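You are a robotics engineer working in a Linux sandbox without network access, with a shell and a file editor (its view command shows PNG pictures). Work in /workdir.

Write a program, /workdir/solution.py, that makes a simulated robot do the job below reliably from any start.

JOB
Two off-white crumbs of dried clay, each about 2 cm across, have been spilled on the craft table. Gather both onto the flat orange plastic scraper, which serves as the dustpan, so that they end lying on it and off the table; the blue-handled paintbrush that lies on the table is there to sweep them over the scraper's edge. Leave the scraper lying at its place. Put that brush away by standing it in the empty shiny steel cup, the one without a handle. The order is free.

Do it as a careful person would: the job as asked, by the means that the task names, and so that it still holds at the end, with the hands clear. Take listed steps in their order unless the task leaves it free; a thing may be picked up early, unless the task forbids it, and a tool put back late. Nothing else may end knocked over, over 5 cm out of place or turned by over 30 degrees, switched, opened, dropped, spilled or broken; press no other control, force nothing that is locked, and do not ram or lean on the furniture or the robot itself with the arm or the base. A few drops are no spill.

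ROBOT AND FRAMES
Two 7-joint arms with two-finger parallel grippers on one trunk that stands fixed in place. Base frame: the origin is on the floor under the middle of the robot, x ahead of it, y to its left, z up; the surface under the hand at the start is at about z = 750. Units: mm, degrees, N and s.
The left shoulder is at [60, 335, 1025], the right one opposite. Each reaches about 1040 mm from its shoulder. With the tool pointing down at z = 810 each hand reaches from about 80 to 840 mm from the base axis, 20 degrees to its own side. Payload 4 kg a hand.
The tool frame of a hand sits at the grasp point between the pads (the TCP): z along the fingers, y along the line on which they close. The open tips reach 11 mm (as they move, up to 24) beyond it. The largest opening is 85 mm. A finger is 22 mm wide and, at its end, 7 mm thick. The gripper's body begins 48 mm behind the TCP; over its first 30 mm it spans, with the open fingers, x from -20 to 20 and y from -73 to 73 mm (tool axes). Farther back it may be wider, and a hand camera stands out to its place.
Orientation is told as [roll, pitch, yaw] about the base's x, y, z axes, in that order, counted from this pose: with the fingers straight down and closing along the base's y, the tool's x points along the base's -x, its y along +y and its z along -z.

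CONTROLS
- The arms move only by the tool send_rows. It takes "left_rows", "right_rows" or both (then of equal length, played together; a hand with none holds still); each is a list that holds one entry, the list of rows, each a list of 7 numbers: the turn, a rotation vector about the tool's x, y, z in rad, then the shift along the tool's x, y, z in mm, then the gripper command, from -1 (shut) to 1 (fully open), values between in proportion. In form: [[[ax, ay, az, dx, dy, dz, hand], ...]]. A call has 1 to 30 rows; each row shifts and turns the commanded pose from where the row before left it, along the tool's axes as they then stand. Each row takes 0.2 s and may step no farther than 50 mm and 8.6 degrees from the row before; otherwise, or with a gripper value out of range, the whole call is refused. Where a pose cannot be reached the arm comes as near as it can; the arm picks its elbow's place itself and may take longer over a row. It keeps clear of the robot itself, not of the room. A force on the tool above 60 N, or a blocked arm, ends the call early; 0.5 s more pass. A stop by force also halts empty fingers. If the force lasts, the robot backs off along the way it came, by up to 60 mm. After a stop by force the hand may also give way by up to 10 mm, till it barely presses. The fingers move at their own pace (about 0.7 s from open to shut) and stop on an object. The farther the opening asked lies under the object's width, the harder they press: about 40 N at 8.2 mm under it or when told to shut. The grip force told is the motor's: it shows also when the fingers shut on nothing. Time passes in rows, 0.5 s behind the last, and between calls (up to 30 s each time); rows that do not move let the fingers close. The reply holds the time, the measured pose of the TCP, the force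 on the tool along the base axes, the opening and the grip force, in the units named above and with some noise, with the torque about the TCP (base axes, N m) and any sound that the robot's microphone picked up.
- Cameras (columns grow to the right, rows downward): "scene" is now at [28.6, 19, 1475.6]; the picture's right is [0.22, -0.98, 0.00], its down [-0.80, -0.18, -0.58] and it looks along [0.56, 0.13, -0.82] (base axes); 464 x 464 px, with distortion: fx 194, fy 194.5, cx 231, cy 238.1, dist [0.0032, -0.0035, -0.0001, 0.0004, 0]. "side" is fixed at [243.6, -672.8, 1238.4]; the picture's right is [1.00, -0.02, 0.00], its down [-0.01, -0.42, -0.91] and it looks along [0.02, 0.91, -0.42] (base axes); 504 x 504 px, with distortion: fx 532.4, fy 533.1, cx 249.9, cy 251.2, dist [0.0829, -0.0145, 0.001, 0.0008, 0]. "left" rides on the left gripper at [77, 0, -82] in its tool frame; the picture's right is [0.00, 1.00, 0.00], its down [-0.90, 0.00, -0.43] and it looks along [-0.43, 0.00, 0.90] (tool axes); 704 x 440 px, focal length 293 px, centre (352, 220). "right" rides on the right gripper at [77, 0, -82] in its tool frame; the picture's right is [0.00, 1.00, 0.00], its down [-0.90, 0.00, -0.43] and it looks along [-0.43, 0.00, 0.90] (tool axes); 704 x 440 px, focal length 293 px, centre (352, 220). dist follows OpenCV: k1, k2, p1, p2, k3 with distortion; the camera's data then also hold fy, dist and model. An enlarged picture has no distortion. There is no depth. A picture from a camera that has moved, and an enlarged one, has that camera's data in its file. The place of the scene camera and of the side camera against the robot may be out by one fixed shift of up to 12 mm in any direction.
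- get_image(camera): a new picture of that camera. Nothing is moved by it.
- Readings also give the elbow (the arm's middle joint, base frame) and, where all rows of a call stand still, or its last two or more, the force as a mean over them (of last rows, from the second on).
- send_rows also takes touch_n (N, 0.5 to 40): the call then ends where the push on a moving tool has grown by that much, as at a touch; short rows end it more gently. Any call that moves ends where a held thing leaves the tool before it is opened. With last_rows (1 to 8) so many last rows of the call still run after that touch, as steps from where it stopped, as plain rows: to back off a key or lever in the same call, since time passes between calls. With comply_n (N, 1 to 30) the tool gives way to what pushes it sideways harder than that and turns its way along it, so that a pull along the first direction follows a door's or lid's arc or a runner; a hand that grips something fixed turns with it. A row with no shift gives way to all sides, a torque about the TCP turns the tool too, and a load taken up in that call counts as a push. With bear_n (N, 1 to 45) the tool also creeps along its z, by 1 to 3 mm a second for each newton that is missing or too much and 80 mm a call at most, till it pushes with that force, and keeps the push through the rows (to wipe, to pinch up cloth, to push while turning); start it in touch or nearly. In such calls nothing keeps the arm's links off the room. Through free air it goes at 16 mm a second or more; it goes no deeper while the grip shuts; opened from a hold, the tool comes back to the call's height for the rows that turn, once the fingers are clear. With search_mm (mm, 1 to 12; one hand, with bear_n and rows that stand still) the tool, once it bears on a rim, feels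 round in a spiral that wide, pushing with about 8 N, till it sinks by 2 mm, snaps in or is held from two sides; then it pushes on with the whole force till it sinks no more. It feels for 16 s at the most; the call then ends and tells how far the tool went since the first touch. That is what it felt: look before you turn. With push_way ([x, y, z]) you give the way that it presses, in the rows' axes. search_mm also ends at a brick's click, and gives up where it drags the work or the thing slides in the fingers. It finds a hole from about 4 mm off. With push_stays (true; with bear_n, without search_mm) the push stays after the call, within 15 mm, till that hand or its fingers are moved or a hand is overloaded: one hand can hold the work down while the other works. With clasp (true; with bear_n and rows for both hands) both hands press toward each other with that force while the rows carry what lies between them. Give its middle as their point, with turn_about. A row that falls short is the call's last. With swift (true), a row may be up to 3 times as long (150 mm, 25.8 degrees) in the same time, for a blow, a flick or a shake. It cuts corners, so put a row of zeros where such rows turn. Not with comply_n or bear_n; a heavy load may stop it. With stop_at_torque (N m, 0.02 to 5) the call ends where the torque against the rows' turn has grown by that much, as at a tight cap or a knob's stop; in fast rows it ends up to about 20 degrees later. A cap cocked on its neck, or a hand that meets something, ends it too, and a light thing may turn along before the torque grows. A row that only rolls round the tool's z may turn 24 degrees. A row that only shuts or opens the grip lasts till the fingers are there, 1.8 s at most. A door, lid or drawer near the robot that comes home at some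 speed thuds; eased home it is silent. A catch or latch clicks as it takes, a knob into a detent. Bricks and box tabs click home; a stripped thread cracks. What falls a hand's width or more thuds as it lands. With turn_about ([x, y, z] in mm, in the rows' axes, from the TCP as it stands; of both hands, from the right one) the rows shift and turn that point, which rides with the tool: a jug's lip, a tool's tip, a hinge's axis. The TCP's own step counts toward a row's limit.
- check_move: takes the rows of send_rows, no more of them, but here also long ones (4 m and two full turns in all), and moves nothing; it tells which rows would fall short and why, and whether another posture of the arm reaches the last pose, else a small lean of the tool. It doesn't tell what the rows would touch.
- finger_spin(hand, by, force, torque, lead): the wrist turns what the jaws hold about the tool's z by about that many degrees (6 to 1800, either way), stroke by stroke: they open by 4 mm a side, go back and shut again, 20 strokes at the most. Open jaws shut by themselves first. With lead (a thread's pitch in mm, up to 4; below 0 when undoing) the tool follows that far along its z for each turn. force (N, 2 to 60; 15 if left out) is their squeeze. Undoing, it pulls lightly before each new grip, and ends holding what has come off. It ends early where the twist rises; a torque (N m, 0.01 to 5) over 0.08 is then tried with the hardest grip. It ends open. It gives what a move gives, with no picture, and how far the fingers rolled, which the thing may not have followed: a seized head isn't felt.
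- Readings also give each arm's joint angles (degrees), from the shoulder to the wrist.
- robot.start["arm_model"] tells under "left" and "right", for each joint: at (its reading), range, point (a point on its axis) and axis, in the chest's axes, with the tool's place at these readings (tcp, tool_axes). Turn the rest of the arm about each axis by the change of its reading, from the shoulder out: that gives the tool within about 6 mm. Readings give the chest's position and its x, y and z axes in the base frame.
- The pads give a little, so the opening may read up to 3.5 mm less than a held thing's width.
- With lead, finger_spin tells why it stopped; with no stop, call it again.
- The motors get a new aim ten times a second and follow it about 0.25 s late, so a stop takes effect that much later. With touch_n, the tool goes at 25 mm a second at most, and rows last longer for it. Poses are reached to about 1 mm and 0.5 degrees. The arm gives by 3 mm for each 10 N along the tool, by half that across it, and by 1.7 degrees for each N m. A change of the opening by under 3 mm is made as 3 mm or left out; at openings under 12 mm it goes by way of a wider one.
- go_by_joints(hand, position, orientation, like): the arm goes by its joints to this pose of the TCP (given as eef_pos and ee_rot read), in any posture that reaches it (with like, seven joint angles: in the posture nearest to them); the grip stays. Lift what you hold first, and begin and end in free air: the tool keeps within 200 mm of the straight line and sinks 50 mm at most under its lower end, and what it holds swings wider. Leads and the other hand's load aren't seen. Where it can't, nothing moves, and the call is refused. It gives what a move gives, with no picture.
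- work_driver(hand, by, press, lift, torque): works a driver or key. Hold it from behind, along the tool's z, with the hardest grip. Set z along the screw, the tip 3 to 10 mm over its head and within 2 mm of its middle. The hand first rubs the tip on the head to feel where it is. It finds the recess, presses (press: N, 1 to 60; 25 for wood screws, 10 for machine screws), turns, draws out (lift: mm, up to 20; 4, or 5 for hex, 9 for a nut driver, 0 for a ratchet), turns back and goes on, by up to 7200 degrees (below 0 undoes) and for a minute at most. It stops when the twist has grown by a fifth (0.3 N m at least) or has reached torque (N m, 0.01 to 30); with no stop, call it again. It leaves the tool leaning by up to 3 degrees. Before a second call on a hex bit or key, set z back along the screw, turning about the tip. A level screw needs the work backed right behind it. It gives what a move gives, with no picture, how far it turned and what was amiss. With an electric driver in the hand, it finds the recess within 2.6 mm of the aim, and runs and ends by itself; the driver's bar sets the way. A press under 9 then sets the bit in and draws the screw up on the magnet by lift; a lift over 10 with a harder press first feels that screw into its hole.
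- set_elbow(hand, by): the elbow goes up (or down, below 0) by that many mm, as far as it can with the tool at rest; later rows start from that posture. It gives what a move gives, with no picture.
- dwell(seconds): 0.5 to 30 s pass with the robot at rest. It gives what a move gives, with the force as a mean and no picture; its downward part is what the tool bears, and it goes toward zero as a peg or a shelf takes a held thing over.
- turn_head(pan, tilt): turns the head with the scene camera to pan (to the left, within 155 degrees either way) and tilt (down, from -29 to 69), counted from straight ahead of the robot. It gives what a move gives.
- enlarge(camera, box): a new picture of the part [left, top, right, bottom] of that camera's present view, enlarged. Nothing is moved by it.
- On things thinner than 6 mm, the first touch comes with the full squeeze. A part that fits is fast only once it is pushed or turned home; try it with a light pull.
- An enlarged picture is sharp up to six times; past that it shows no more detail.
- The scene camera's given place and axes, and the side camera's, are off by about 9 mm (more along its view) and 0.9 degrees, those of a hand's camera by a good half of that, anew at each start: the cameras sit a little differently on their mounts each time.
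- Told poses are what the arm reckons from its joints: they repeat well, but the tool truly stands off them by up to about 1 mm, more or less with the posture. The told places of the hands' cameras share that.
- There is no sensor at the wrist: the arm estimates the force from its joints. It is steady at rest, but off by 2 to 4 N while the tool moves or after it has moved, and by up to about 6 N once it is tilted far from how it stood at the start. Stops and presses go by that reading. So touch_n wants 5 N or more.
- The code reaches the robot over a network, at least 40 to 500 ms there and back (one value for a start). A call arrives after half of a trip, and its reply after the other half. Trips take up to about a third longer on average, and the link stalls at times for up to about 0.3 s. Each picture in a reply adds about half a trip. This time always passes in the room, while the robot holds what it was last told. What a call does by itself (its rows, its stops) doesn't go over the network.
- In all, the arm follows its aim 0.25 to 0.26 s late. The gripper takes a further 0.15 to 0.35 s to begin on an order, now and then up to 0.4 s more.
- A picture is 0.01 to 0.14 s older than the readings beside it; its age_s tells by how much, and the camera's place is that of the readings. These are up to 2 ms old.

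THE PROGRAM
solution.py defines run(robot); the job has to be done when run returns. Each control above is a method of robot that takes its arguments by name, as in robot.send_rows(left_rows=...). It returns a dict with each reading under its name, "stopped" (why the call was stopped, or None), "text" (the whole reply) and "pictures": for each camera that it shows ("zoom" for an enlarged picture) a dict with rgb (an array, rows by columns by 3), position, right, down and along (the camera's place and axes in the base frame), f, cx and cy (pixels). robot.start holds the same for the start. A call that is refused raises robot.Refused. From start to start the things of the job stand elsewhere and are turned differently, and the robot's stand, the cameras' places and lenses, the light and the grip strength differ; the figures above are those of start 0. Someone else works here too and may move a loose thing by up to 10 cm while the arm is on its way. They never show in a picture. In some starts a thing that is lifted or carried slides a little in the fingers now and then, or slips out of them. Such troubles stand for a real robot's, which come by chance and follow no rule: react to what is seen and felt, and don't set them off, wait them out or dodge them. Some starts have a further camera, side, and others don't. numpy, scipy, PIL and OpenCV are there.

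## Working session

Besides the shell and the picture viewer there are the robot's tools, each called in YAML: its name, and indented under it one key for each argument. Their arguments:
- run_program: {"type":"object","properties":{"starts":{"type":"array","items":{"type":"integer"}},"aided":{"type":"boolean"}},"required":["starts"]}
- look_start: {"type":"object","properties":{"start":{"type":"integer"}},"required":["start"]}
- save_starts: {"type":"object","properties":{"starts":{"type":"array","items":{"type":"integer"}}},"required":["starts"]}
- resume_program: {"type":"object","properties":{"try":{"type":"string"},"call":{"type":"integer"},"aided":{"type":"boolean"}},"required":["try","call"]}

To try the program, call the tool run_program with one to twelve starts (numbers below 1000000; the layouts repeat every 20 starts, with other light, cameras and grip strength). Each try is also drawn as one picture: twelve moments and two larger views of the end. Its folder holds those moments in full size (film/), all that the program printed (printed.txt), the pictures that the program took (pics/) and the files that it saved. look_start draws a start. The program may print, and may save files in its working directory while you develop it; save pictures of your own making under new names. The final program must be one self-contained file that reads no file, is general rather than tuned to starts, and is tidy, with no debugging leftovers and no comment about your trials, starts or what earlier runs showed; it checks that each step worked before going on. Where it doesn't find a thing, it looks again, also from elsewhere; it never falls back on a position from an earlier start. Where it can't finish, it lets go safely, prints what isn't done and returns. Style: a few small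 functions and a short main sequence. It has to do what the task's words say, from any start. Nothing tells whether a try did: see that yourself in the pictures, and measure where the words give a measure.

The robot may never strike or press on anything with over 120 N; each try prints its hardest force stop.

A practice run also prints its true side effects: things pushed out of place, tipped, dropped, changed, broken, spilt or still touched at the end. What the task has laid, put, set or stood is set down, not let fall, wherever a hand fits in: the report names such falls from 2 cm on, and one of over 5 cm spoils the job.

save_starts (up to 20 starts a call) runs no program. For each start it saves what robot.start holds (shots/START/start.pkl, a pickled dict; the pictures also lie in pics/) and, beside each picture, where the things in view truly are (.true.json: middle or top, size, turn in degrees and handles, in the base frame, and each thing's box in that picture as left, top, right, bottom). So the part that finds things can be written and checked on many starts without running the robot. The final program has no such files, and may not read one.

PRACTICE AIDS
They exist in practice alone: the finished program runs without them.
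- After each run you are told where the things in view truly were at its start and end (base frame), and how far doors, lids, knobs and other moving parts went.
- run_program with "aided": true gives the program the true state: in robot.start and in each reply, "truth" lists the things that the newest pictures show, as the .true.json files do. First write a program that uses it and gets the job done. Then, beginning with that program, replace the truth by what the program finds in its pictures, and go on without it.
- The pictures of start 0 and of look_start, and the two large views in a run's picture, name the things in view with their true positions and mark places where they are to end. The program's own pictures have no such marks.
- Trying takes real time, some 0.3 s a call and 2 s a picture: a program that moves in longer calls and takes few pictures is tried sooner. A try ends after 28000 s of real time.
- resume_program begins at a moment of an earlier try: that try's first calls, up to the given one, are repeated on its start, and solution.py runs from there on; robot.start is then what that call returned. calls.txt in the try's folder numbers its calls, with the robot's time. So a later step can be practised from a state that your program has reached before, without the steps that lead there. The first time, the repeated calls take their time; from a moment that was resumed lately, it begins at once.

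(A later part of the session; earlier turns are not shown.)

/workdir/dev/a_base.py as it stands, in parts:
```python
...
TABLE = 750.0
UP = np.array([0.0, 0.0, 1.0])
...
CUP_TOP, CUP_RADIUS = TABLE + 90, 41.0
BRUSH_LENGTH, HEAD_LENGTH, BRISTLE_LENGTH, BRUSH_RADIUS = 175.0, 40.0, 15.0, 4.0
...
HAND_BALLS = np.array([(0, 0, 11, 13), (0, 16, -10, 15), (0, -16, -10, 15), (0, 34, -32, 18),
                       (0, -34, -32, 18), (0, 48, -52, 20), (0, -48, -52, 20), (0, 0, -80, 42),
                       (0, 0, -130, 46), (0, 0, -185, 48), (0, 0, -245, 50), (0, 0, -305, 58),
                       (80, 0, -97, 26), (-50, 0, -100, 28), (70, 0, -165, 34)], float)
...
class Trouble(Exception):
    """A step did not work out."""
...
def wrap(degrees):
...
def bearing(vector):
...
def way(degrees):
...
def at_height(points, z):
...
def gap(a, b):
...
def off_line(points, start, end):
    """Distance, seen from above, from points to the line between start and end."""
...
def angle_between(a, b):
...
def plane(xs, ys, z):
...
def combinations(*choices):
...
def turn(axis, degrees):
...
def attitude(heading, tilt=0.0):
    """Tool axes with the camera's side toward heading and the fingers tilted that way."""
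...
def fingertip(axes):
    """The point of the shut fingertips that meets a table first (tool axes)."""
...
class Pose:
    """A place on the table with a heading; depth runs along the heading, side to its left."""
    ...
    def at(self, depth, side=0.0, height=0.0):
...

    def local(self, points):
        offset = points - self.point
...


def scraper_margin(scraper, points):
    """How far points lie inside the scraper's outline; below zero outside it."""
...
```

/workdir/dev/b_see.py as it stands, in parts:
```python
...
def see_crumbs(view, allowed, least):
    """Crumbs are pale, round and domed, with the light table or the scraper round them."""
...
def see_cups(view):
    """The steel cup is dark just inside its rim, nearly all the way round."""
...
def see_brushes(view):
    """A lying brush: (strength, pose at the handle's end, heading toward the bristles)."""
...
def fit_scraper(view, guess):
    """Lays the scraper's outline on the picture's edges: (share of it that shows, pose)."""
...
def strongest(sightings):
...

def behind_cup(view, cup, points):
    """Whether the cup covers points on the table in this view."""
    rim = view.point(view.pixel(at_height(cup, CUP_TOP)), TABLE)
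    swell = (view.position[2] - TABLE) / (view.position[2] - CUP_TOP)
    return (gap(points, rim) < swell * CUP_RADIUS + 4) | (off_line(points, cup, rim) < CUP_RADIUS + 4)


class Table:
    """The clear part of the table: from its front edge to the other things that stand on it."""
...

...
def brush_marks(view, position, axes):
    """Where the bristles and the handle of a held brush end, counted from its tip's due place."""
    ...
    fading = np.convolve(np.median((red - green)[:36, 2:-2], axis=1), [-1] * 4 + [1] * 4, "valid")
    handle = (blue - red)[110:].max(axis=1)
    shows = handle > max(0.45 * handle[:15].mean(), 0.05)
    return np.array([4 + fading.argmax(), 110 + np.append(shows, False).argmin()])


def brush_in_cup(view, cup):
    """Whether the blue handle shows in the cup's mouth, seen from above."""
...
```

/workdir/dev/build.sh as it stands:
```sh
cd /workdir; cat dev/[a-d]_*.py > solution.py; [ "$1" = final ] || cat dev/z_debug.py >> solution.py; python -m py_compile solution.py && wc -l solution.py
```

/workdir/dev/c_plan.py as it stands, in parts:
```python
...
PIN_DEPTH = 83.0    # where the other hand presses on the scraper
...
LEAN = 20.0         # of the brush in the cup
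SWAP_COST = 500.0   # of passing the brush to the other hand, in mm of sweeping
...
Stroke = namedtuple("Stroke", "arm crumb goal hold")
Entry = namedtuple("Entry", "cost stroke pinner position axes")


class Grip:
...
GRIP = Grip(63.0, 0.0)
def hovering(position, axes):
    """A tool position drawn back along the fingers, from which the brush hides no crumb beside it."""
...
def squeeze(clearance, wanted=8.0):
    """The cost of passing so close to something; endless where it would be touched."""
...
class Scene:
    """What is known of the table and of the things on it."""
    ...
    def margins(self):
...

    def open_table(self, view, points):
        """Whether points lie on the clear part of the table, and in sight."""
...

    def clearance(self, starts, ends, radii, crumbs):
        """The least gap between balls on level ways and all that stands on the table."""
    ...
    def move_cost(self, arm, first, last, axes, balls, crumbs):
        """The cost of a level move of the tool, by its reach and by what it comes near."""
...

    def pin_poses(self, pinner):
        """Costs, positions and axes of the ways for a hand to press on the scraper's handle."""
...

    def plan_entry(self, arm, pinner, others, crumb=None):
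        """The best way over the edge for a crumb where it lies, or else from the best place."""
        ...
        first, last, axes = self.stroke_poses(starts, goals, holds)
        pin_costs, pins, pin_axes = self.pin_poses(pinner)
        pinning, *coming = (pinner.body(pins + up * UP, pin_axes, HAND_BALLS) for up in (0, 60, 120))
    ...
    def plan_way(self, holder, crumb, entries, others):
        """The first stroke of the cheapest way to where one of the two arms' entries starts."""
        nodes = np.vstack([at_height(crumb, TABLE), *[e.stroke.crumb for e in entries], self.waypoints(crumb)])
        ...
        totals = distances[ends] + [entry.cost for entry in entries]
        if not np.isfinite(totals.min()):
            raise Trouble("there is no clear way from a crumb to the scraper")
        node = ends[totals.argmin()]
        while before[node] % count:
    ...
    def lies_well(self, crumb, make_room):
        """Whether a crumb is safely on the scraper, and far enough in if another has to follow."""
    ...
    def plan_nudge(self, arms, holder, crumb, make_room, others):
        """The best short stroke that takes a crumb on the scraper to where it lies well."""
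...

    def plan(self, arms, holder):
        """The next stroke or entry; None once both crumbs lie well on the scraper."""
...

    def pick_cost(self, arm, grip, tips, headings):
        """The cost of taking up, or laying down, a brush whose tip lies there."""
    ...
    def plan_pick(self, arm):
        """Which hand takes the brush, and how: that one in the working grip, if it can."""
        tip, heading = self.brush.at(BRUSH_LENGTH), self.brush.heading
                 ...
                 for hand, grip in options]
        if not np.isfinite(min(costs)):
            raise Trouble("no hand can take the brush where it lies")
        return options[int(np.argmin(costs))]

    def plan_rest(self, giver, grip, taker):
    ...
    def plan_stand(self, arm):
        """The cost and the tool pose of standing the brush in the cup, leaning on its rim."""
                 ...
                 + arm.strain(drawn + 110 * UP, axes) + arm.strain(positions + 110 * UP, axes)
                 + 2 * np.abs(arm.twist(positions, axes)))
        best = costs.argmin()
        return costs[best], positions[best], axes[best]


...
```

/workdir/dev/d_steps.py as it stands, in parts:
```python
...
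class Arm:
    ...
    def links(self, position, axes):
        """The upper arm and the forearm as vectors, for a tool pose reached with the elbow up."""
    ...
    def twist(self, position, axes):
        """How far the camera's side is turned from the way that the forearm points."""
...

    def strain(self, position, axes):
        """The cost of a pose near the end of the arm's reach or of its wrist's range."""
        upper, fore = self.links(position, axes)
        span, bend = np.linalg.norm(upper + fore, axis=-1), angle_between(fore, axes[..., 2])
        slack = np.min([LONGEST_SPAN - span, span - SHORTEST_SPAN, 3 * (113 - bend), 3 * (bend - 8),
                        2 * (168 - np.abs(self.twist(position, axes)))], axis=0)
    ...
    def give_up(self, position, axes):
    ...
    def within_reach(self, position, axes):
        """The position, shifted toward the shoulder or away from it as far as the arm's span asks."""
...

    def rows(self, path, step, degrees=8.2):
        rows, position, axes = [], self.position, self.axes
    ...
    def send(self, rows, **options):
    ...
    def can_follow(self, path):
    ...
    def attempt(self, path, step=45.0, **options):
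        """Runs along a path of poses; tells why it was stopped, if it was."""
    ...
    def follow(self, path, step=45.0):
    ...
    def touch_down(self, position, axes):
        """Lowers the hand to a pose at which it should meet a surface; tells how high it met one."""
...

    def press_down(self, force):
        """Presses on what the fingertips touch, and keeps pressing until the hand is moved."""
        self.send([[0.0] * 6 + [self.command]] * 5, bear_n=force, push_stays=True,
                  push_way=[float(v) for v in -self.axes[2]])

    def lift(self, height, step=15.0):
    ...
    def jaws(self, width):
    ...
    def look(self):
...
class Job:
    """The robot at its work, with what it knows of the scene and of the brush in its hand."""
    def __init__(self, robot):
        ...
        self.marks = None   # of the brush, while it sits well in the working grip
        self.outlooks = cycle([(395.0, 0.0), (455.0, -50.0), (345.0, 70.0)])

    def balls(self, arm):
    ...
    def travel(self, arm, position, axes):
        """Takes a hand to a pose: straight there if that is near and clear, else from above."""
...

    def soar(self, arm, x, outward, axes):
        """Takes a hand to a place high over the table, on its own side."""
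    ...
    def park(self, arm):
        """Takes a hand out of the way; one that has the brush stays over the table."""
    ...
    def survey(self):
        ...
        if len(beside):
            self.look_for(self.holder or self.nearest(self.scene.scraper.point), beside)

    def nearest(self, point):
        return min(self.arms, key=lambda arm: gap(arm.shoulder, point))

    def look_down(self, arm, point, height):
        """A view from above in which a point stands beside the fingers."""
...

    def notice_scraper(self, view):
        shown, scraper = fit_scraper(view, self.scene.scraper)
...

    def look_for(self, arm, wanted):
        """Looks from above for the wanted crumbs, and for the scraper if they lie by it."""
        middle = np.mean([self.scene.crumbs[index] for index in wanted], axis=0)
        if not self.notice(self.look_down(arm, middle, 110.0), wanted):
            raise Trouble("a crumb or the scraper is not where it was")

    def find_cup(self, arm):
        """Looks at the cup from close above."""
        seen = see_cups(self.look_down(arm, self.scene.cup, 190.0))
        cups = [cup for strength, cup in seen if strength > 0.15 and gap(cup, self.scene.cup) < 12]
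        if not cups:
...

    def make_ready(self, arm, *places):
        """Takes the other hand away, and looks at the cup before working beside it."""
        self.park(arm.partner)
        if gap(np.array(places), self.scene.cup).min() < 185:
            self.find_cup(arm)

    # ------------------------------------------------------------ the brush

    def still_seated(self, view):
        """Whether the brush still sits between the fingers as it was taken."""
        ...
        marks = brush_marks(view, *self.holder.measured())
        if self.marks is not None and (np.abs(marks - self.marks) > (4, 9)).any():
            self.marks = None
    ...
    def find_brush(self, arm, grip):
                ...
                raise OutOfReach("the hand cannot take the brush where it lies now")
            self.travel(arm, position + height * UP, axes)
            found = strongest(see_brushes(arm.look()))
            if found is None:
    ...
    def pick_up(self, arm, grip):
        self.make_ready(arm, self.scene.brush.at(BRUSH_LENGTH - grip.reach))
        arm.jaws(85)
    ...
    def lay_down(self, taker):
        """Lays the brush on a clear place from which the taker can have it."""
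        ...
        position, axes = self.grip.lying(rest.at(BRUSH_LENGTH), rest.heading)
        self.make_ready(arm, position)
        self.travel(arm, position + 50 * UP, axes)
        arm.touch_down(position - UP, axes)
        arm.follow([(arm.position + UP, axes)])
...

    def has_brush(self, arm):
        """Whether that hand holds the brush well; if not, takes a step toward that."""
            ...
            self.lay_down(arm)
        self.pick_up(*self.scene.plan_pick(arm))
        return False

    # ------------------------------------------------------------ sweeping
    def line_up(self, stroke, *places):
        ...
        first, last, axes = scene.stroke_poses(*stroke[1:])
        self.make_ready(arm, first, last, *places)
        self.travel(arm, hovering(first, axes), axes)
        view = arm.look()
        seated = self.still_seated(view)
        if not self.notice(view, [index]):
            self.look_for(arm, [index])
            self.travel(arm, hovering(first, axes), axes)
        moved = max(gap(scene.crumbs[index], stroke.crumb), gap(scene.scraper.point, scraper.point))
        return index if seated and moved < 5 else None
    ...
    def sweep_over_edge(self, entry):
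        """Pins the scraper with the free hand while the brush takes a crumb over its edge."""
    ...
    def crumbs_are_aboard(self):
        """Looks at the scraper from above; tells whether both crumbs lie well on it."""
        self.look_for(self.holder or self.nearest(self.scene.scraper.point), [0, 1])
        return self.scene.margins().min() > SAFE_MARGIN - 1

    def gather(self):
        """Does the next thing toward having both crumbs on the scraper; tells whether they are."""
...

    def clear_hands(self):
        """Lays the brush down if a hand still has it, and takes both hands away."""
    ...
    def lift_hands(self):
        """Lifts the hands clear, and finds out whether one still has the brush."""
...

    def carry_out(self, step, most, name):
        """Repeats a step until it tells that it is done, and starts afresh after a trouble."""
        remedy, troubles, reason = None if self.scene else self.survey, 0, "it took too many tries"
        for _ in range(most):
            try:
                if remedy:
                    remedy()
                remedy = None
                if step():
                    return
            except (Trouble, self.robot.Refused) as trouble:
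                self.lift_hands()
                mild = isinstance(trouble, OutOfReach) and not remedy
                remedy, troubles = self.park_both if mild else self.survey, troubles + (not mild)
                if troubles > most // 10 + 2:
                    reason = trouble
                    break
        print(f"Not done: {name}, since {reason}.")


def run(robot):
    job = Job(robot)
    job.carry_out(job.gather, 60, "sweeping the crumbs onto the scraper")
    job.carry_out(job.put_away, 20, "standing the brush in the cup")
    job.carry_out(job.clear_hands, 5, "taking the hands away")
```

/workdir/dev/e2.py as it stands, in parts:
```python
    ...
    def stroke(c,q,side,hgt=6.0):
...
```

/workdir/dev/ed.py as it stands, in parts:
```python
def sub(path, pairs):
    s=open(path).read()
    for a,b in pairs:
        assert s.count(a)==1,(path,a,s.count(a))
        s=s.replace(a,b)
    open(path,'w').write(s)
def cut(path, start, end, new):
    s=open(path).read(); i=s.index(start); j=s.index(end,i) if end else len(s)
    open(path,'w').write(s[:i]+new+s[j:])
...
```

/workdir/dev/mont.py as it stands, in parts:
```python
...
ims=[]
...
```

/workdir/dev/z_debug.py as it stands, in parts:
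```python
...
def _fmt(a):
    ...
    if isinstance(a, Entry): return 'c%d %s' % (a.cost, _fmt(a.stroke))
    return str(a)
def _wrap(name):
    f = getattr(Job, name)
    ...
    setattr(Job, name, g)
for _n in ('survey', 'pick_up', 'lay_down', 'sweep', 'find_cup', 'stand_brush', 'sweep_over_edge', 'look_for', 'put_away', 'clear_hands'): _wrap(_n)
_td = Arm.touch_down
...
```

```bash
cd /workdir; python dev/mont.py dev/m1.png 2 0.85 runs/023_start105/pics/204_right.png runs/023_start118/pics/197_right.png runs/023_start115/pics/077_left.png runs/023_start115/pics/140_left.png runs/023_start115/pics/163_left.png runs/023_start115/pics/190_left.png; python - <<'E'
exec(open('/workdir/dev/lk.py').read().split("if __name__")[0])
for run in sorted(os.listdir('runs')):
  if run[:3]!='023': continue
  L=looks(run)
  for l in L:
    if l['ctx'][-1]=='stand_brush':
        b=l['truth']['blue paintbrush']; p,A=l['pose']; f,t=b['foot_top_z']; c=np.array(b['centre'],float); loc=A.T@(c-p)-GRIP.pinch
        print(run,l['n'],l['mark'],brush_marks(view_of(l,L),p,A),loc,t-f)
E
```

```text
023_start101 217 [ 14 175] [ 13 175] [-21.4  -0.4  -0.4] 167.0
023_start103 279 [ 15 175] [ 14 173] [-22.1  -0.3  -0.5] 169.0
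023_start104 256 [ 15 175] [ 13 173] [-23.1  -0.3  -0.4] 169.0
023_start105 174 [ 15 175] [ 10 172] [-20.8   0.3  -1.2] 169.0
023_start106 294 [ 15 175] [ 14 175] [-21.3  -0.8  -0.8] 169.0
023_start107 177 [ 14 175] [ 14 175] [-22.5  -0.2  -0.1] 169.0
023_start108 152 [ 15 175] [ 15 173] [-24.3   0.6  -1.7] 169.0
023_start109 177 [ 14 175] [ 14 173] [-22.9  -0.   -1. ] 169.0
023_start115 447 [ 15 175] [ 14 156] [-22.3   0.   -0.8] 168.0
023_start115 481 [ 15 175] [ 15 175] [-23.4  -0.   -1.3] 168.0
023_start116 221 [ 14 175] [ 13 172] [-22.7   0.9  -1.6] 167.0
023_start118 166 [ 13 175] [ 10 110] [-20.6   0.7   1. ] 169.0
023_start118 200 [ 14 175] [ 12 110] [-22.5  -0.    1. ] 169.0
023_start118 234 [ 15 175] [ 13 110] [-22.7   0.1  -1.2] 168.0
023_start118 268 [ 15 175] [ 14 110] [-24.6  -0.7   0.2] 169.0
023_start118 302 [ 14 175] [ 12 110] [-22.1  -0.1  -0.5] 169.0
023_start118 336 [ 15 175] [ 13 110] [-22.4   0.2   0.1] 169.0
023_start118 370 [ 14 175] [ 13 110] [-22.   -0.5  -0.4] 169.0
023_start118 404 [ 15 175] [ 13 110] [-23.3   0.3  -0.2] 169.0
023_start118 438 [ 14 175] [ 13 110] [-23.   -0.1  -0. ] 169.0
023_start118 472 [ 15 175] [ 13 110] [-23.2  -0.4   0.8] 169.0
```

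View /workdir/dev/m1.png

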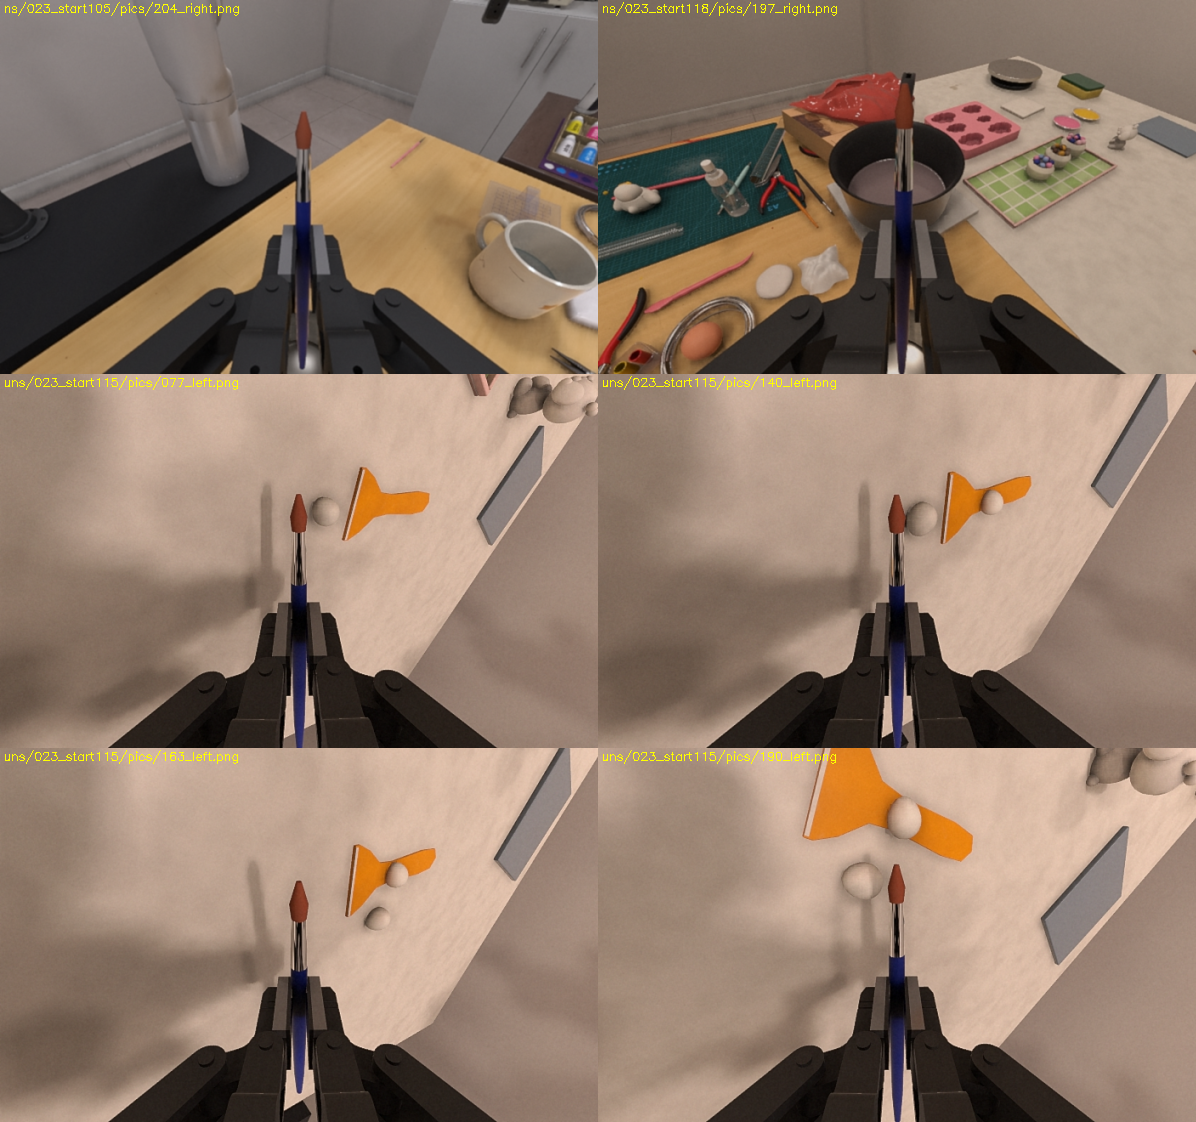

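```bash
cd /workdir; python - <<'E'
exec(open('/workdir/dev/lk.py').read().split("if __name__")[0])
st=pickle.load(open('shots/0/start.pkl','rb')); m=st['arm_model']['right']
print([j['range'] for j in (m['joints'] if 'joints' in m else m)] if not isinstance(m,dict) or 'joints' in m else m)
for run in sorted(os.listdir('runs')):
  if run[:3]!='023': continue
  L=looks(run); seen=set()
  for l,nx in zip(L,L[1:]):
    if not (l['ctx'][-1] in('sweep','sweep_over_edge') and l['path']): continue
    if nx['ctx'][-1]!='look_for' and not (run[-3:]=='115' and l['n']==161): continue
    if nx['ctx'][0]=='look_for': continue
    v=view_of(l,L); S=Pose(*l['scraper']); sh,f=fit_scraper(v,S); out=[]
    for k in('clay crumb20','clay crumb17'):
        c=np.array(l['truth'][k]['centre'],float)
        if gap(c,l['pose'][0])>130: continue
        F=see_crumbs(v,lambda g:gap(g,c)<6,0.2); out.append(F and '%.2f'%F[0][0])
    print(run,l['n'],os.path.basename(l['path']),'shown %.2f'%sh,out,'roll %.0f'%np.degrees(np.arcsin(l['pose'][1][2,1])))
E
```

```text
{'at': [-0.38, 16.53, -34.98, 79.71, 9.42, 86.64, 145.98], 'range': [[-175.0, 175.0], [-126.0, 126.0], [-175.0, 175.0], [2.0, 145.0], [-175.0, 175.0], [-117.0, 117.0], [-175.0, 175.0]], 'point': [[60.0, -330.0, -128.4], [60.0, -335.4, 0.0], [119.8, -342.1, 201.7], [176.1, -337.3, 404.4], [345.1, -215.6, 393.4], [432.7, -156.3, 387.2], [432.7, -156.1, 219.8]], 'axis': [[0.0, 0.0, 1.0], [0.0066, 1.0, 0.0], [-0.2845, 0.0019, -0.9587], [-0.5442, 0.8229, 0.1631], [-0.8274, -0.5587, 0.058], [-0.5596, 0.8287, -0.0002], [-0.0006, -0.0001, 1.0]], 'slides': [False, False, False, False, False, False, False], 'tcp': [432.8, -156.1, 77.7], 'tool_axes': [[-1.0, -0.0001, -0.0006], [-0.0001, 1.0, 0.0001], [0.0006, 0.0001, -1.0]]}
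023_start101 115 139_right.png shown 0.89 ['1.12'] roll -30
023_start101 125 149_right.png shown 0.85 ['1.12'] roll -29
023_start105 39 050_right.png shown 0.39 ['0.95'] roll 0
023_start105 120 144_right.png shown 0.55 ['0.89', '0.65'] roll -0
023_start115 62 077_left.png shown 1.00 ['0.94'] roll 35
023_start115 117 140_left.png shown 0.92 ['0.82', '0.82'] roll 35
023_start115 161 190_left.png shown 0.86 ['1.11', '1.09'] roll 30
```

```bash
cd /workdir; cat >> dev/common.py <<'E'
def load_scene(path):
    d=pickle.load(open(path,'rb')); t=Table.__new__(Table); t.__dict__.update(d['table'])
    mk=lambda q: q and Pose(q['point'],q['heading'])
    return Scene(t,d['cup'],mk(d['scraper']),mk(d['brush']),list(d['crumbs']))
def draw_scene(sc,name=''):
    T=sc.table; g=plane(T.XS,T.YS,TABLE); im=np.full(g.shape,255,np.uint8)
    im[T.distances<=0]=(90,90,90); im[g[...,0]<T.front]=(200,200,200); im[scraper_margin(sc.scraper,g)>0]=(0,140,255); im[gap(g,sc.cup)<41]=(60,60,60)
    if sc.brush: im[off_line(g,sc.brush.point,sc.brush.at(175))<4]=(255,0,0); im[gap(g,sc.brush.at(170))<6]=(0,0,255)
    for c in sc.crumbs: im[gap(g,c)<10]=(0,160,0)
    im=im[::-1,::-1][:,70:-70].copy(); cv2.putText(im,name,(3,14),0,0.5,(0,0,255),1); return im
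class FakeRobot: start=pickle.load(open('/workdir/shots/0/start.pkl','rb'))
E
python - <<'E'
exec(open('/workdir/dev/common.py').read())
ims=[draw_scene(load_scene(f),f[5:17]) for f in sorted(glob.glob('runs/023*/scene.pkl'))]
cv2.imwrite('dev/m1.png',cv2.resize(np.vstack([np.hstack(ims[i:i+3]) for i in range(0,12,3)]),None,fx=0.8,fy=0.8,interpolation=cv2.INTER_AREA))
E
```

```text
(no output)
```

View /workdir/dev/m1.png

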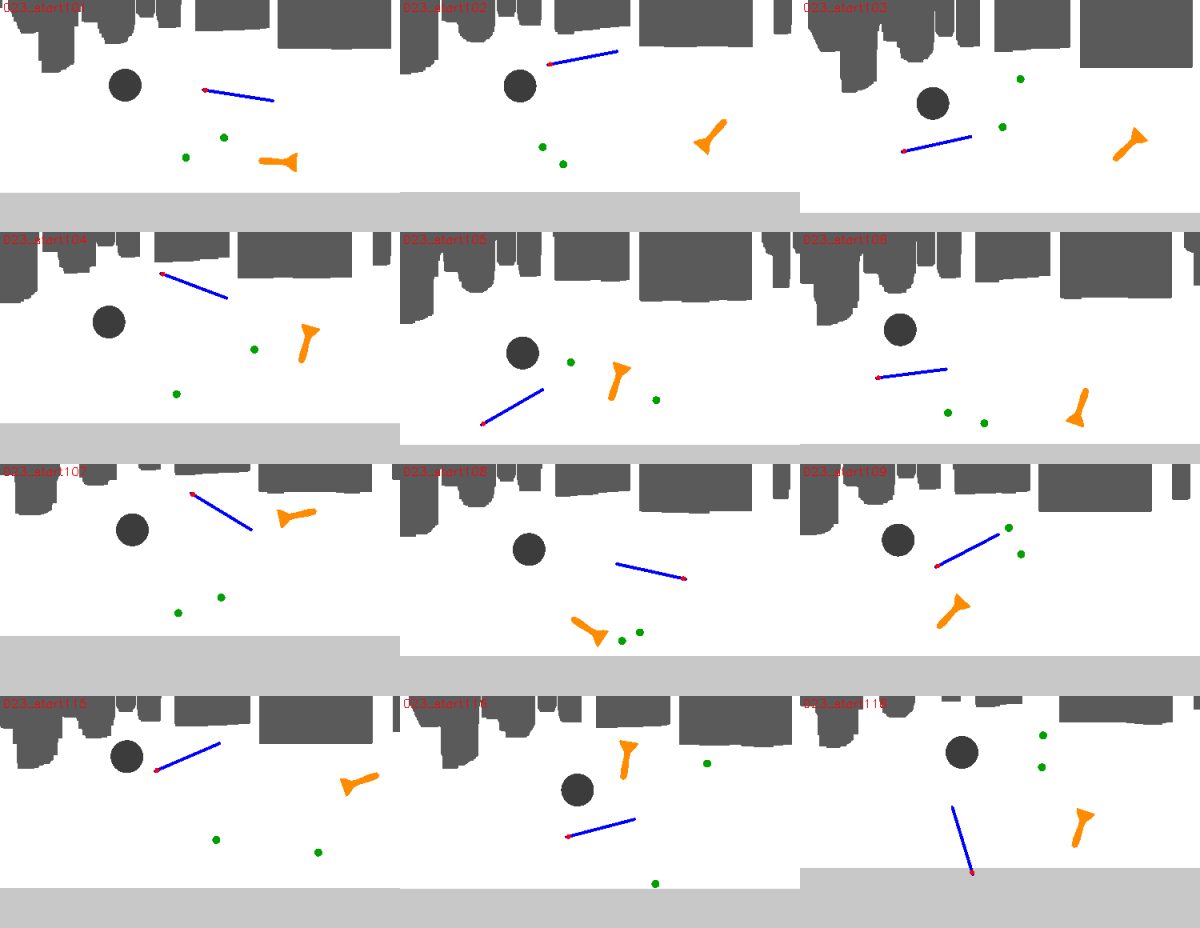

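```bash
cd /workdir; python - <<'E'
exec(open('dev/ed.py').read())
cut(B,"def behind_cup(","class Table:",'''def behind_cup(view, cup, points):
    """Whether the cup covers points on the table in this view."""
    part = min((CUP_TOP - TABLE) / (view.position[2] - TABLE), 1.0)
    return off_line(cup, points, points + part * (view.position - points)) < CUP_RADIUS + 4


''')
sub(B,[("""    handle = (blue - red)[110:].max(axis=1)
    shows = handle > max(0.45 * handle[:15].mean(), 0.05)
    return np.array([4 + fading.argmax(), 110 + np.append(shows, False).argmin()])
""","""    handle = (blue - red)[110:].max(axis=1)
    shows = np.flatnonzero(handle > max(0.4 * handle[:30].max(), 0.03))
    return np.array([4 + fading.argmax(), 111 + shows.max(initial=0)])
""")])
sub(A,[("""    def local(self, points):""","""    def shifted(self, shift):
        return Pose(self.point + shift, self.heading)

    def local(self, points):""")])

sub(P,[('Entry = namedtuple("Entry", "cost stroke pinner position axes")\n','Entry = namedtuple("Entry", "cost stroke pinner position axes")\nSlide = namedtuple("Slide", "cost arm position axes shift")\n'),
("pin_costs, pins, pin_axes = self.pin_poses(pinner)","pin_costs, pins, pin_axes = self.finger_poses(pinner, self.pin_spot(), self.scraper.heading)"),
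("""        if not np.isfinite(totals.min()):
            raise Trouble("there is no clear way from a crumb to the scraper")
""","""        if not np.isfinite(totals.min()):
            return None
"""),
('''"""The first stroke of the cheapest way to where one of the two arms' entries starts."""''','''"""The first stroke of the cheapest way, if any, to where one of the two arms' entries starts."""'''),
])
cut(P,"    def pin_poses(","    def plan_entry(",'''    def pin_spot(self):
        return self.scraper.at(PIN_DEPTH, 0, 2)

    def finger_poses(self, arm, spot, heading, shift=0.0):
        """Costs, positions and axes for shut fingers on a spot, with the hand leaning about that way."""
        yaws, leans, toward = combinations(np.arange(0.0, 360, 30), [12.0, 25.0, 38.0],
                                           heading + np.arange(-90.0, 91, 30))
        axes = turn(way(toward + 90), leans) @ attitude(yaws)
        positions = spot - np.einsum("nij,nj->ni", axes, fingertip(axes))
        costs = self.move_cost(arm, positions, positions + shift, axes, HAND_BALLS, self.crumbs) + leans
        costs += arm.strain(at_height(positions, TABLE + 150), axes)
        return [values[np.isfinite(costs)] for values in (costs, positions, axes)]

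    def plan_slide(self, arms, holder, spot, heading, shift):
        """The best way, if any, to put shut fingers on a spot and draw them along."""
        slides = [Slide(cost + SWAP_COST * (arm is holder), arm, position, axes, shift) for arm in arms
                  for cost, position, axes in zip(*self.finger_poses(arm, spot, heading, shift))]
        return min(slides, key=lambda slide: slide.cost, default=None)

    def can_shift(self, points, radii, shift, crumbs):
        """Whether a flat thing, given as balls, can be slid so far over the table."""
        return (self.clearance(points, points + shift, radii, crumbs) > 0
                and (points + shift)[:, 0].min() > min(self.table.front + 20, points[:, 0].min()) - 1)

    def with_scraper_shifted(self, shift):
        crumbs = [crumb + shift * aboard for crumb, aboard in zip(self.crumbs, self.aboard())]
        return Scene(self.table, self.cup, self.scraper.shifted(shift), self.brush, crumbs)

    def plan_shift(self, arms, holder, shift):
        """The slide, if there is one, that shifts the scraper so far with what lies on it."""
        loose = [crumb for crumb, aboard in zip(self.crumbs, self.aboard()) if not aboard]
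        loose += [] if holder else list(self.brush.at(np.linspace(0, BRUSH_LENGTH, 10)))
        depths, sides = np.array([(6.0, 12), (6, -12), (25, 0), (45, 0), (65, 0), (88, 0)]).T
        if not self.can_shift(self.scraper.at(depths, sides), 12.0, shift, loose):
            return None
        return self.plan_slide(arms, holder, self.pin_spot(), self.scraper.heading, shift)

''')
cut(P,"    def plan(self","    def pick_cost(",'''    def plan_sweep(self, arms, holder, crumb, others, dearest):
        """The next stroke or entry for a crumb on the table; None if there is no good way."""
        pairs = sorted((arms, arms[::-1]), key=lambda pair: pair[0] is not holder)
        entries = [self.plan_entry(*pair, others) for pair in pairs]
        least = min(entry.cost for entry in entries)
        if least > dearest:
            return None
        for pair in pairs:
            entry = self.plan_entry(*pair, others, crumb)
            if entry.cost < least + SWAP_COST / 2:
                return entry
        return self.plan_way(holder, crumb, entries, others)

    def plan_room(self, arms, holder, index):
        """The shortest slide of the scraper after which a crumb can be swept onto it."""
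        shifts = self.scraper.at(*combinations([0.0, 25.0, 45.0, 70.0], [0.0, 35.0, -35.0, 70.0, -70.0]))
        for shift in sorted(shifts[1:] - self.scraper.point, key=np.linalg.norm):
            slide, after = self.plan_shift(arms, holder, shift), self.with_scraper_shifted(shift)
            if slide and after.plan_sweep(arms, holder, after.crumbs[index], [after.crumbs[1 - index]], 170):
                return slide
        raise Trouble("there is no clear way from a crumb to the scraper")

    def plan(self, arms, holder):
        """The next stroke, entry or slide; None once both crumbs lie well on the scraper."""
        aboard = self.aboard()
        for index in np.argsort(gap(np.array(self.crumbs), self.scraper.at(-22)) - 1000 * aboard):
            crumb, others = self.crumbs[index], [self.crumbs[1 - index]]
            if not aboard[index]:
                return self.plan_sweep(arms, holder, crumb, others, 450) or self.plan_room(arms, holder, index)
            if not self.lies_well(crumb, not aboard[1 - index]):
                return self.plan_nudge(arms, holder, crumb, not aboard[1 - index], others)
        return None

''')
sub(P,[("""    def open_table(""","""    def aboard(self):
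        return (self.margins() > 0.5) & (self.scraper.local(np.array(self.crumbs))[0] > 3)

    def open_table("""),
('''"""Which hand takes the brush, and how: that one in the working grip, if it can."""''','''"""Which hand takes the brush, if any can, and how: best that one, in the working grip."""'''),
("""        if not np.isfinite(min(costs)):
            raise Trouble("no hand can take the brush where it lies")
        return options[int(np.argmin(costs))]
""","""        return options[int(np.argmin(costs))] if np.isfinite(min(costs)) else None

    def plan_freeing(self, arms):
        \"\"\"A push from the side that takes the brush out to where a hand fits round it.\"\"\"
        points, middle = self.brush.at(np.linspace(0, BRUSH_LENGTH, 10)), self.brush.at(0.55 * BRUSH_LENGTH)
        for length, side in zip(*combinations([25.0, 50.0, 80.0], [90.0, -90.0])):
            heading = self.brush.heading + side
            shift = length * way(heading)
            after = Scene(self.table, self.cup, self.scraper, self.brush.shifted(shift), self.crumbs)
            if (self.can_shift(points, BRUSH_RADIUS, shift, self.crumbs) and after.plan_pick(arms[0])
                    and scraper_margin(self.scraper, points + shift).max() < -8):
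                slide = self.plan_slide(arms, None, middle - 22 * way(heading), heading, shift + 18 * way(heading))
                if slide:
                    return slide
        raise Trouble("no hand can take the brush where it lies")
"""),
("""                 + 2 * np.abs(arm.twist(positions, axes)))
""","""                 + 2 * np.abs(arm.twist(positions, axes)))
        for tilt in range(15, 75, 10):
            costs += squeeze(arm.bend(positions + 110 * UP, attitude(headings, tilt)) - 12, 20.0) / 3
"""),
])

sub(D,[
("""    def strain(self""","""    def bend(self, position, axes):
        return angle_between(self.links(position, axes)[1], axes[..., 2])

    def strain(self"""),
("""        upper, fore = self.links(position, axes)
        span, bend = np.linalg.norm(upper + fore, axis=-1), angle_between(fore, axes[..., 2])
""","""        span, bend = np.linalg.norm(sum(self.links(position, axes)), axis=-1), self.bend(position, axes)
"""),
("""    def rows(self, path""","""    def tilting(self, position, heading, tilts):
        \"\"\"Poses at about one place, with the hand tilted by these angles.\"\"\"
        return [(self.within_reach(position, axes), axes) for axes in attitude(heading, np.array(tilts))]

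    def rows(self, path"""),
("""    def press_down(self, force):
        \"\"\"Presses on what the fingertips touch, and keeps pressing until the hand is moved.\"\"\"
        self.send([[0.0] * 6 + [self.command]] * 5, bear_n=force, push_stays=True,
                  push_way=[float(v) for v in -self.axes[2]])
""","""    def press_down(self, force, shift=0.0):
        \"\"\"Presses on what the fingertips touch and draws it along; the push stays until the hand moves.\"\"\"
        rows = [[0.0] * 6 + [self.command]] * 4 + self.rows([(self.position + shift, self.axes)], 4.0)
        self.send(rows[:30], bear_n=force, push_stays=True, push_way=[float(v) for v in -self.axes[2]])
"""),
("""        self.outlooks =""","""        self.home = None    # the scraper's place, while it has been slid from there
        self.outlooks ="""),
("""    def soar(self""","""    def bring(self, arm, position, axes):
        self.park(arm.partner)
        self.travel(arm, position, axes)

    def soar(self"""),
("""            self.look_for(self.holder or self.nearest(self.scene.scraper.point), beside)

    def nearest(self, point):
        return min(self.arms, key=lambda arm: gap(arm.shoulder, point))
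""","""            self.look_for(beside)
        return True
"""),
("""    def look_for(self, arm, wanted):""","""    def look_for(self, wanted):"""),
("self.look_down(arm, middle, 110.0)","self.look_down(middle, 110.0)"),
("""    def find_cup(self, arm):
        \"\"\"Looks at the cup from close above.\"\"\"
        seen = see_cups(self.look_down(arm, self.scene.cup, 190.0))
""","""    def find_cup(self):
        \"\"\"Looks at the cup from close above.\"\"\"
        seen = see_cups(self.look_down(self.scene.cup, 190.0))
"""),
("""    def make_ready(self, arm, *places):
        \"\"\"Takes the other hand away, and looks at the cup before working beside it.\"\"\"
        self.park(arm.partner)
        if gap(np.array(places), self.scene.cup).min() < 185:
            self.find_cup(arm)
""","""    def mind_cup(self, *places):
        \"\"\"Looks at the cup before working beside it.\"\"\"
        if gap(np.array(places), self.scene.cup).min() < 185:
            self.find_cup()
"""),
("            self.travel(arm, position + height * UP, axes)\n","            self.bring(arm, position + height * UP, axes)\n"),
("self.make_ready(arm, self.scene.brush.at(BRUSH_LENGTH - grip.reach))","self.mind_cup(self.scene.brush.at(BRUSH_LENGTH - grip.reach))"),
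("""        self.make_ready(arm, position)
        self.travel(arm, position + 50 * UP, axes)
""","""        self.mind_cup(position)
        self.bring(arm, position + 50 * UP, axes)
"""),
("""        self.pick_up(*self.scene.plan_pick(arm))
        return False
""","""        pick = self.scene.plan_pick(arm)
        if pick:
            self.pick_up(*pick)
        else:
            self.free_brush(self.scene.plan_freeing(self.arms))
        return False
"""),
("""    def has_brush(self""","""    def put_fingers_down(self, slide):
        self.mind_cup(slide.position, slide.position + slide.shift)
        slide.arm.jaws(0)
        self.bring(slide.arm, slide.position + 25 * UP, slide.axes)
        if abs(slide.arm.touch_down(slide.position, slide.axes)) > 4:
            raise Trouble("the fingers did not come down where they should")

    def free_brush(self, slide):
        \"\"\"Pushes the brush out from beside something that leaves no room for a hand.\"\"\"
        arm = slide.arm
        self.put_fingers_down(slide)
        arm.follow([(arm.position + 2 * UP + shift, slide.axes) for shift in (0.0, slide.shift)], 4.0)
        arm.lift(60)
        self.scene.brush = strongest(see_brushes(self.look_down(self.scene.brush.at(90) + slide.shift, 170.0)))
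        if self.scene.brush is None:
            raise Trouble("the brush is not where it was pushed")

    def has_brush(self"""),
("""        self.make_ready(arm, first, last, *places)
        self.travel(arm, hovering(first, axes), axes)
""","""        self.mind_cup(first, last, *places)
        self.bring(arm, hovering(first, axes), axes)
"""),
("""            self.look_for(arm, [index])
            self.travel(arm, hovering(first, axes), axes)
""","""            self.look_for([index])
            self.bring(arm, hovering(first, axes), axes)
"""),
("""            self.look_for(arm, [index])

    def sweep(""","""            self.look_for([index])

    def sweep("""),
("self.look_for(self.holder or self.nearest(self.scene.scraper.point), [0, 1])","self.look_for([0, 1])"),
])
cut(D,"    def look_down(","    def notice_scraper(",'''    def look_down(self, point, height):
        """A view from above in which a point stands beside the fingers, with the hand that has it easier."""
        headings, sides, extra = combinations(np.arange(0.0, 360, 30), [45.0, -45.0], [0.0, 50.0])
        axes = attitude(headings, 15.0)
        positions = (at_height(point, TABLE + height + extra)
                     - 50 * way(headings) + sides[:, None] * way(headings + 90))
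        costs = np.array([self.scene.move_cost(arm, positions, positions, axes, self.balls(arm), [])
                          + np.abs(wrap(headings - bearing(arm.axes[:, 0])))
                          + 0.5 * np.linalg.norm(positions - arm.position, axis=1) for arm in self.arms])
        costs += 4 * extra + 3 * np.maximum(self.scene.table.front + 100 - positions[:, 0], 0)
        hand, best = np.unravel_index(costs.argmin(), costs.shape)
        self.bring(self.arms[hand], positions[best], axes[best])
        return self.arms[hand].look()

''')
cut(D,"    def gather(","    def clear_hands(",'''    def shift_scraper(self, slide):
        """Draws the scraper along under a fingertip."""
        if slide.arm is self.holder:
            return self.lay_down(slide.arm)
        self.find_scraper()
        self.put_fingers_down(slide)
        self.home = self.home or self.scene.scraper
        slide.arm.press_down(6, slide.shift)
        slide.arm.lift(40)
        self.scene = self.scene.with_scraper_shifted(slide.shift)
        self.find_scraper()

    def gather(self):
        """Does the next thing toward having both crumbs on the scraper; tells whether that is done."""
        action = self.scene.plan(self.arms, self.holder)
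        if action is None and self.home and gap(self.home.at(48), self.scene.scraper.at(48)) > 7:
            action = self.scene.plan_shift(self.arms, self.holder, self.home.at(48) - self.scene.scraper.at(48))
            if action is None:
                raise Trouble("the scraper cannot be slid back to its place")
        if action is None:
            return self.crumbs_are_aboard()
        if isinstance(action, Slide):
            self.shift_scraper(action)
        elif isinstance(action, Entry):
            if self.has_brush(action.stroke.arm):
                self.sweep_over_edge(action)
        elif self.has_brush(action.arm):
            self.sweep(action)
        return False

    # ------------------------------------------------------------ putting away

    def stand_brush(self, arm):
        """Stands the brush in the cup on its handle's end and lets go; tells whether it got so far."""
        cost, position, axes = self.scene.plan_stand(arm)
        if not np.isfinite(cost):
            raise Trouble("no hand can get at the cup")
        heading, tilts = bearing(axes[:, 2]), np.linspace(15, 90 - LEAN, 8)
        above, drawn = position + 112 * UP - 12 * way(heading), position - 50 * axes[:, 2]
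        raising = arm.tilting(above, heading, tilts)
        down = [(at_height(above, position[2] + 45), axes), (position + 12 * UP, axes)]
        self.bring(arm, *raising[0])
        if not arm.can_follow(raising + down + [(position, axes), (drawn, axes), (drawn + 130 * UP, axes)]):
            arm.give_up(position, axes)
        try:
            arm.follow(raising)
            if not self.still_seated(arm.look(), 1.8):
                return False
            arm.follow(down, 12.0)
            arm.attempt([(position, axes)], 2.0, touch_n=8)
            if arm.position[2] > position[2] + 8:
                raise Trouble("the brush did not go down to the cup's floor")
            arm.jaws(40)
            self.holder = None
            arm.follow([(drawn, axes)], 10.0)
            return True
        finally:
            arm.attempt([(at_height(arm.position, position[2] + 130), arm.axes)], 25.0)
            arm.attempt(arm.tilting(arm.position, heading, tilts[::-1]))

    def put_away(self):
        """Does the next thing toward having the brush in the cup; tells whether it stands there."""
        arm = min(self.arms, key=lambda arm: self.scene.plan_stand(arm)[0] + 300 * (arm is not self.holder))
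        if not self.has_brush(arm):
            return False
        self.find_cup()
        if not self.stand_brush(arm):
            return False
        if not brush_in_cup(self.look_down(self.scene.cup, 270.0), self.scene.cup):
            raise Trouble("the brush does not stand in the cup")
        return True

''')
sub(D,[("def still_seated(self, view):","def still_seated(self, view, slack=1.0):"),
("(np.abs(marks - self.marks) > (4, 9)).any()","(np.abs(marks - self.marks) / slack > (4, 9)).any()"),
("""    def find_cup(self):""","""    def find_scraper(self):
        if not self.notice_scraper(self.look_down(self.scene.scraper.at(40), 130.0)):
            raise Trouble("the scraper is not where it should be")

    def find_cup(self):"""),
])
cut(D,"    def carry_out(",None,'''    def carry_out(self, step, most, name):
        """Repeats a step until it tells that it is done, and starts afresh after a trouble."""
        remedy, troubles = None, []
        for _ in range(most):
            try:
                if remedy:
                    remedy()
                remedy = None
                if step():
                    return True
            except (Trouble, self.robot.Refused) as trouble:
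                self.lift_hands()
                if isinstance(trouble, OutOfReach) and not remedy:
                    remedy = self.park_both
                else:
                    remedy = self.survey
                    troubles.append(trouble)
            if len(troubles) > 7:
                break
        print(f"Not done: {name}. {'The last trouble: %s.' % troubles[-1] if troubles else ''}")
        return False


def run(robot):
    job = Job(robot)
    if job.carry_out(job.survey, 3, "any part of the job"):
        job.carry_out(job.gather, 60, "gathering the crumbs onto the scraper at its place")
        job.carry_out(job.put_away, 15, "standing the brush in the cup")
    job.carry_out(job.clear_hands, 5, "taking the hands away")
''')
sub(Z,[("'look_for', 'put_away'","'look_for', 'shift_scraper', 'free_brush', 'put_away'"),
("    return str(a)\n","    if isinstance(a, Slide): return 'c%d %s %s' % (a.cost, a.arm.name[0], a.shift[:2])\n    return str(a)\n")])
E
cat > dev/t15.py <<'E'
exec(open('dev/common.py').read())
import time
for f in sorted(glob.glob(sys.argv[1] if len(sys.argv)>1 else 'runs/023*/scene.pkl')):
    job=Job(FakeRobot); sc=load_scene(f); out=[]; t0=time.time(); holder=None
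    try:
      for k in range(20):
        a=sc.plan(job.arms,holder)
        if a is None: break
        if isinstance(a,Slide): out.append('<%s %d,%d>'%(a.arm.name[0],*a.shift[:2])); sc=sc.with_scraper_shifted(a.shift); continue
        s=a.stroke if isinstance(a,Entry) else a
        if holder is None:
            if not sc.plan_pick(s.arm):
                q=sc.plan_freeing(job.arms); out.append('{%s %d,%d}'%(q.arm.name[0],*q.shift[:2])); sc.brush=sc.brush.shifted(q.shift*(1-12/np.linalg.norm(q.shift)))
            h,g=sc.plan_pick(s.arm); out.append('(%s %.0f/%.0f)'%(h.name[0],g.reach,g.angle))
        if holder is not s.arm: out.append('['+s.arm.name[0]+']'); holder=s.arm
        out.append(('E%d'%a.cost if isinstance(a,Entry) else '.')+('/%d'%s.hold[1] if s.hold[1] else '')+'t'*bool(s.hold[2]<15))
        i=int(np.argmin([gap(c,s.crumb) for c in sc.crumbs])); sc.crumbs[i]=sc.scraper.at(15,1) if isinstance(a,Entry) else s.goal
    except Trouble as e: out.append(str(e)[:20])
    st=[sc.plan_stand(a) for a in job.arms]
    print(f[14:17],'%.2fs'%((time.time()-t0)/(k+1)),''.join(out),[(int(min(9999,c)),int(bearing(A[:,2])),int(a.twist(p,A)),int(a.bend(p,A))) for a,(c,p,A) in zip(job.arms,st)])
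E
sh dev/build.sh; python dev/t15.py
```

```text
1543 solution.py
101 1.06s (r 63/0)[r].../-30E241/-35./30.../30./30E253/-35 [(324, 75, 149, 91), (257, 120, 126, 80)]
102 0.49s {l -42,-8}(l 63/0)[l]....E54.....E66 [(317, 75, 150, 90), (255, 120, 125, 80)]
103 0.75s (r 140/20)[r]./30...E64.....E76 [(360, 59, 157, 82), (275, 120, 135, 77)]
104 0.66s (r 115/0)[r]..E143......E155 [(325, 75, 153, 86), (252, 120, 123, 78)]
105 0.61s (r 63/0)[r]..E54../-30.E66 [(399, 75, 159, 88), (265, 135, 130, 87)]
106 0.47s (r 115/0)[l]..E49....E61 [(359, 75, 157, 84), (253, 120, 124, 76)]
107 0.37s (l 63/0)[l]../30E108/-35./-30./30./-30.../-30E119/-35 [(295, -105, -144, 88), (259, -15, -129, 71)]
108 0.96s (r 63/0)[r].E58..E70 [(316, -105, -151, 85), (259, 120, 127, 81)]
109 0.56s (l 63/0)[l]..E63...E75 [(309, 75, 151, 85), (252, 104, 126, 65)]
115 0.47s (l 63/0)[l]../30E91/-35./-30.../-30E103/-35 [(295, 59, 147, 81), (252, -15, -126, 71)]
116 0.61s <l -69,10>(r 115/0)[r]./-30..E72../30...E84 [(298, -119, -146, 88), (281, 120, 140, 83)]
118 0.78s (r 63/0)[r]..E70../30.E82 [(277, 59, 138, 90), (258, -29, -129, 79)]
```

```bash
cd /workdir; sh dev/build.sh; python -c "import ast;ast.parse(open('solution.py').read())" && echo ok
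```

```text
1543 solution.py
ok
```

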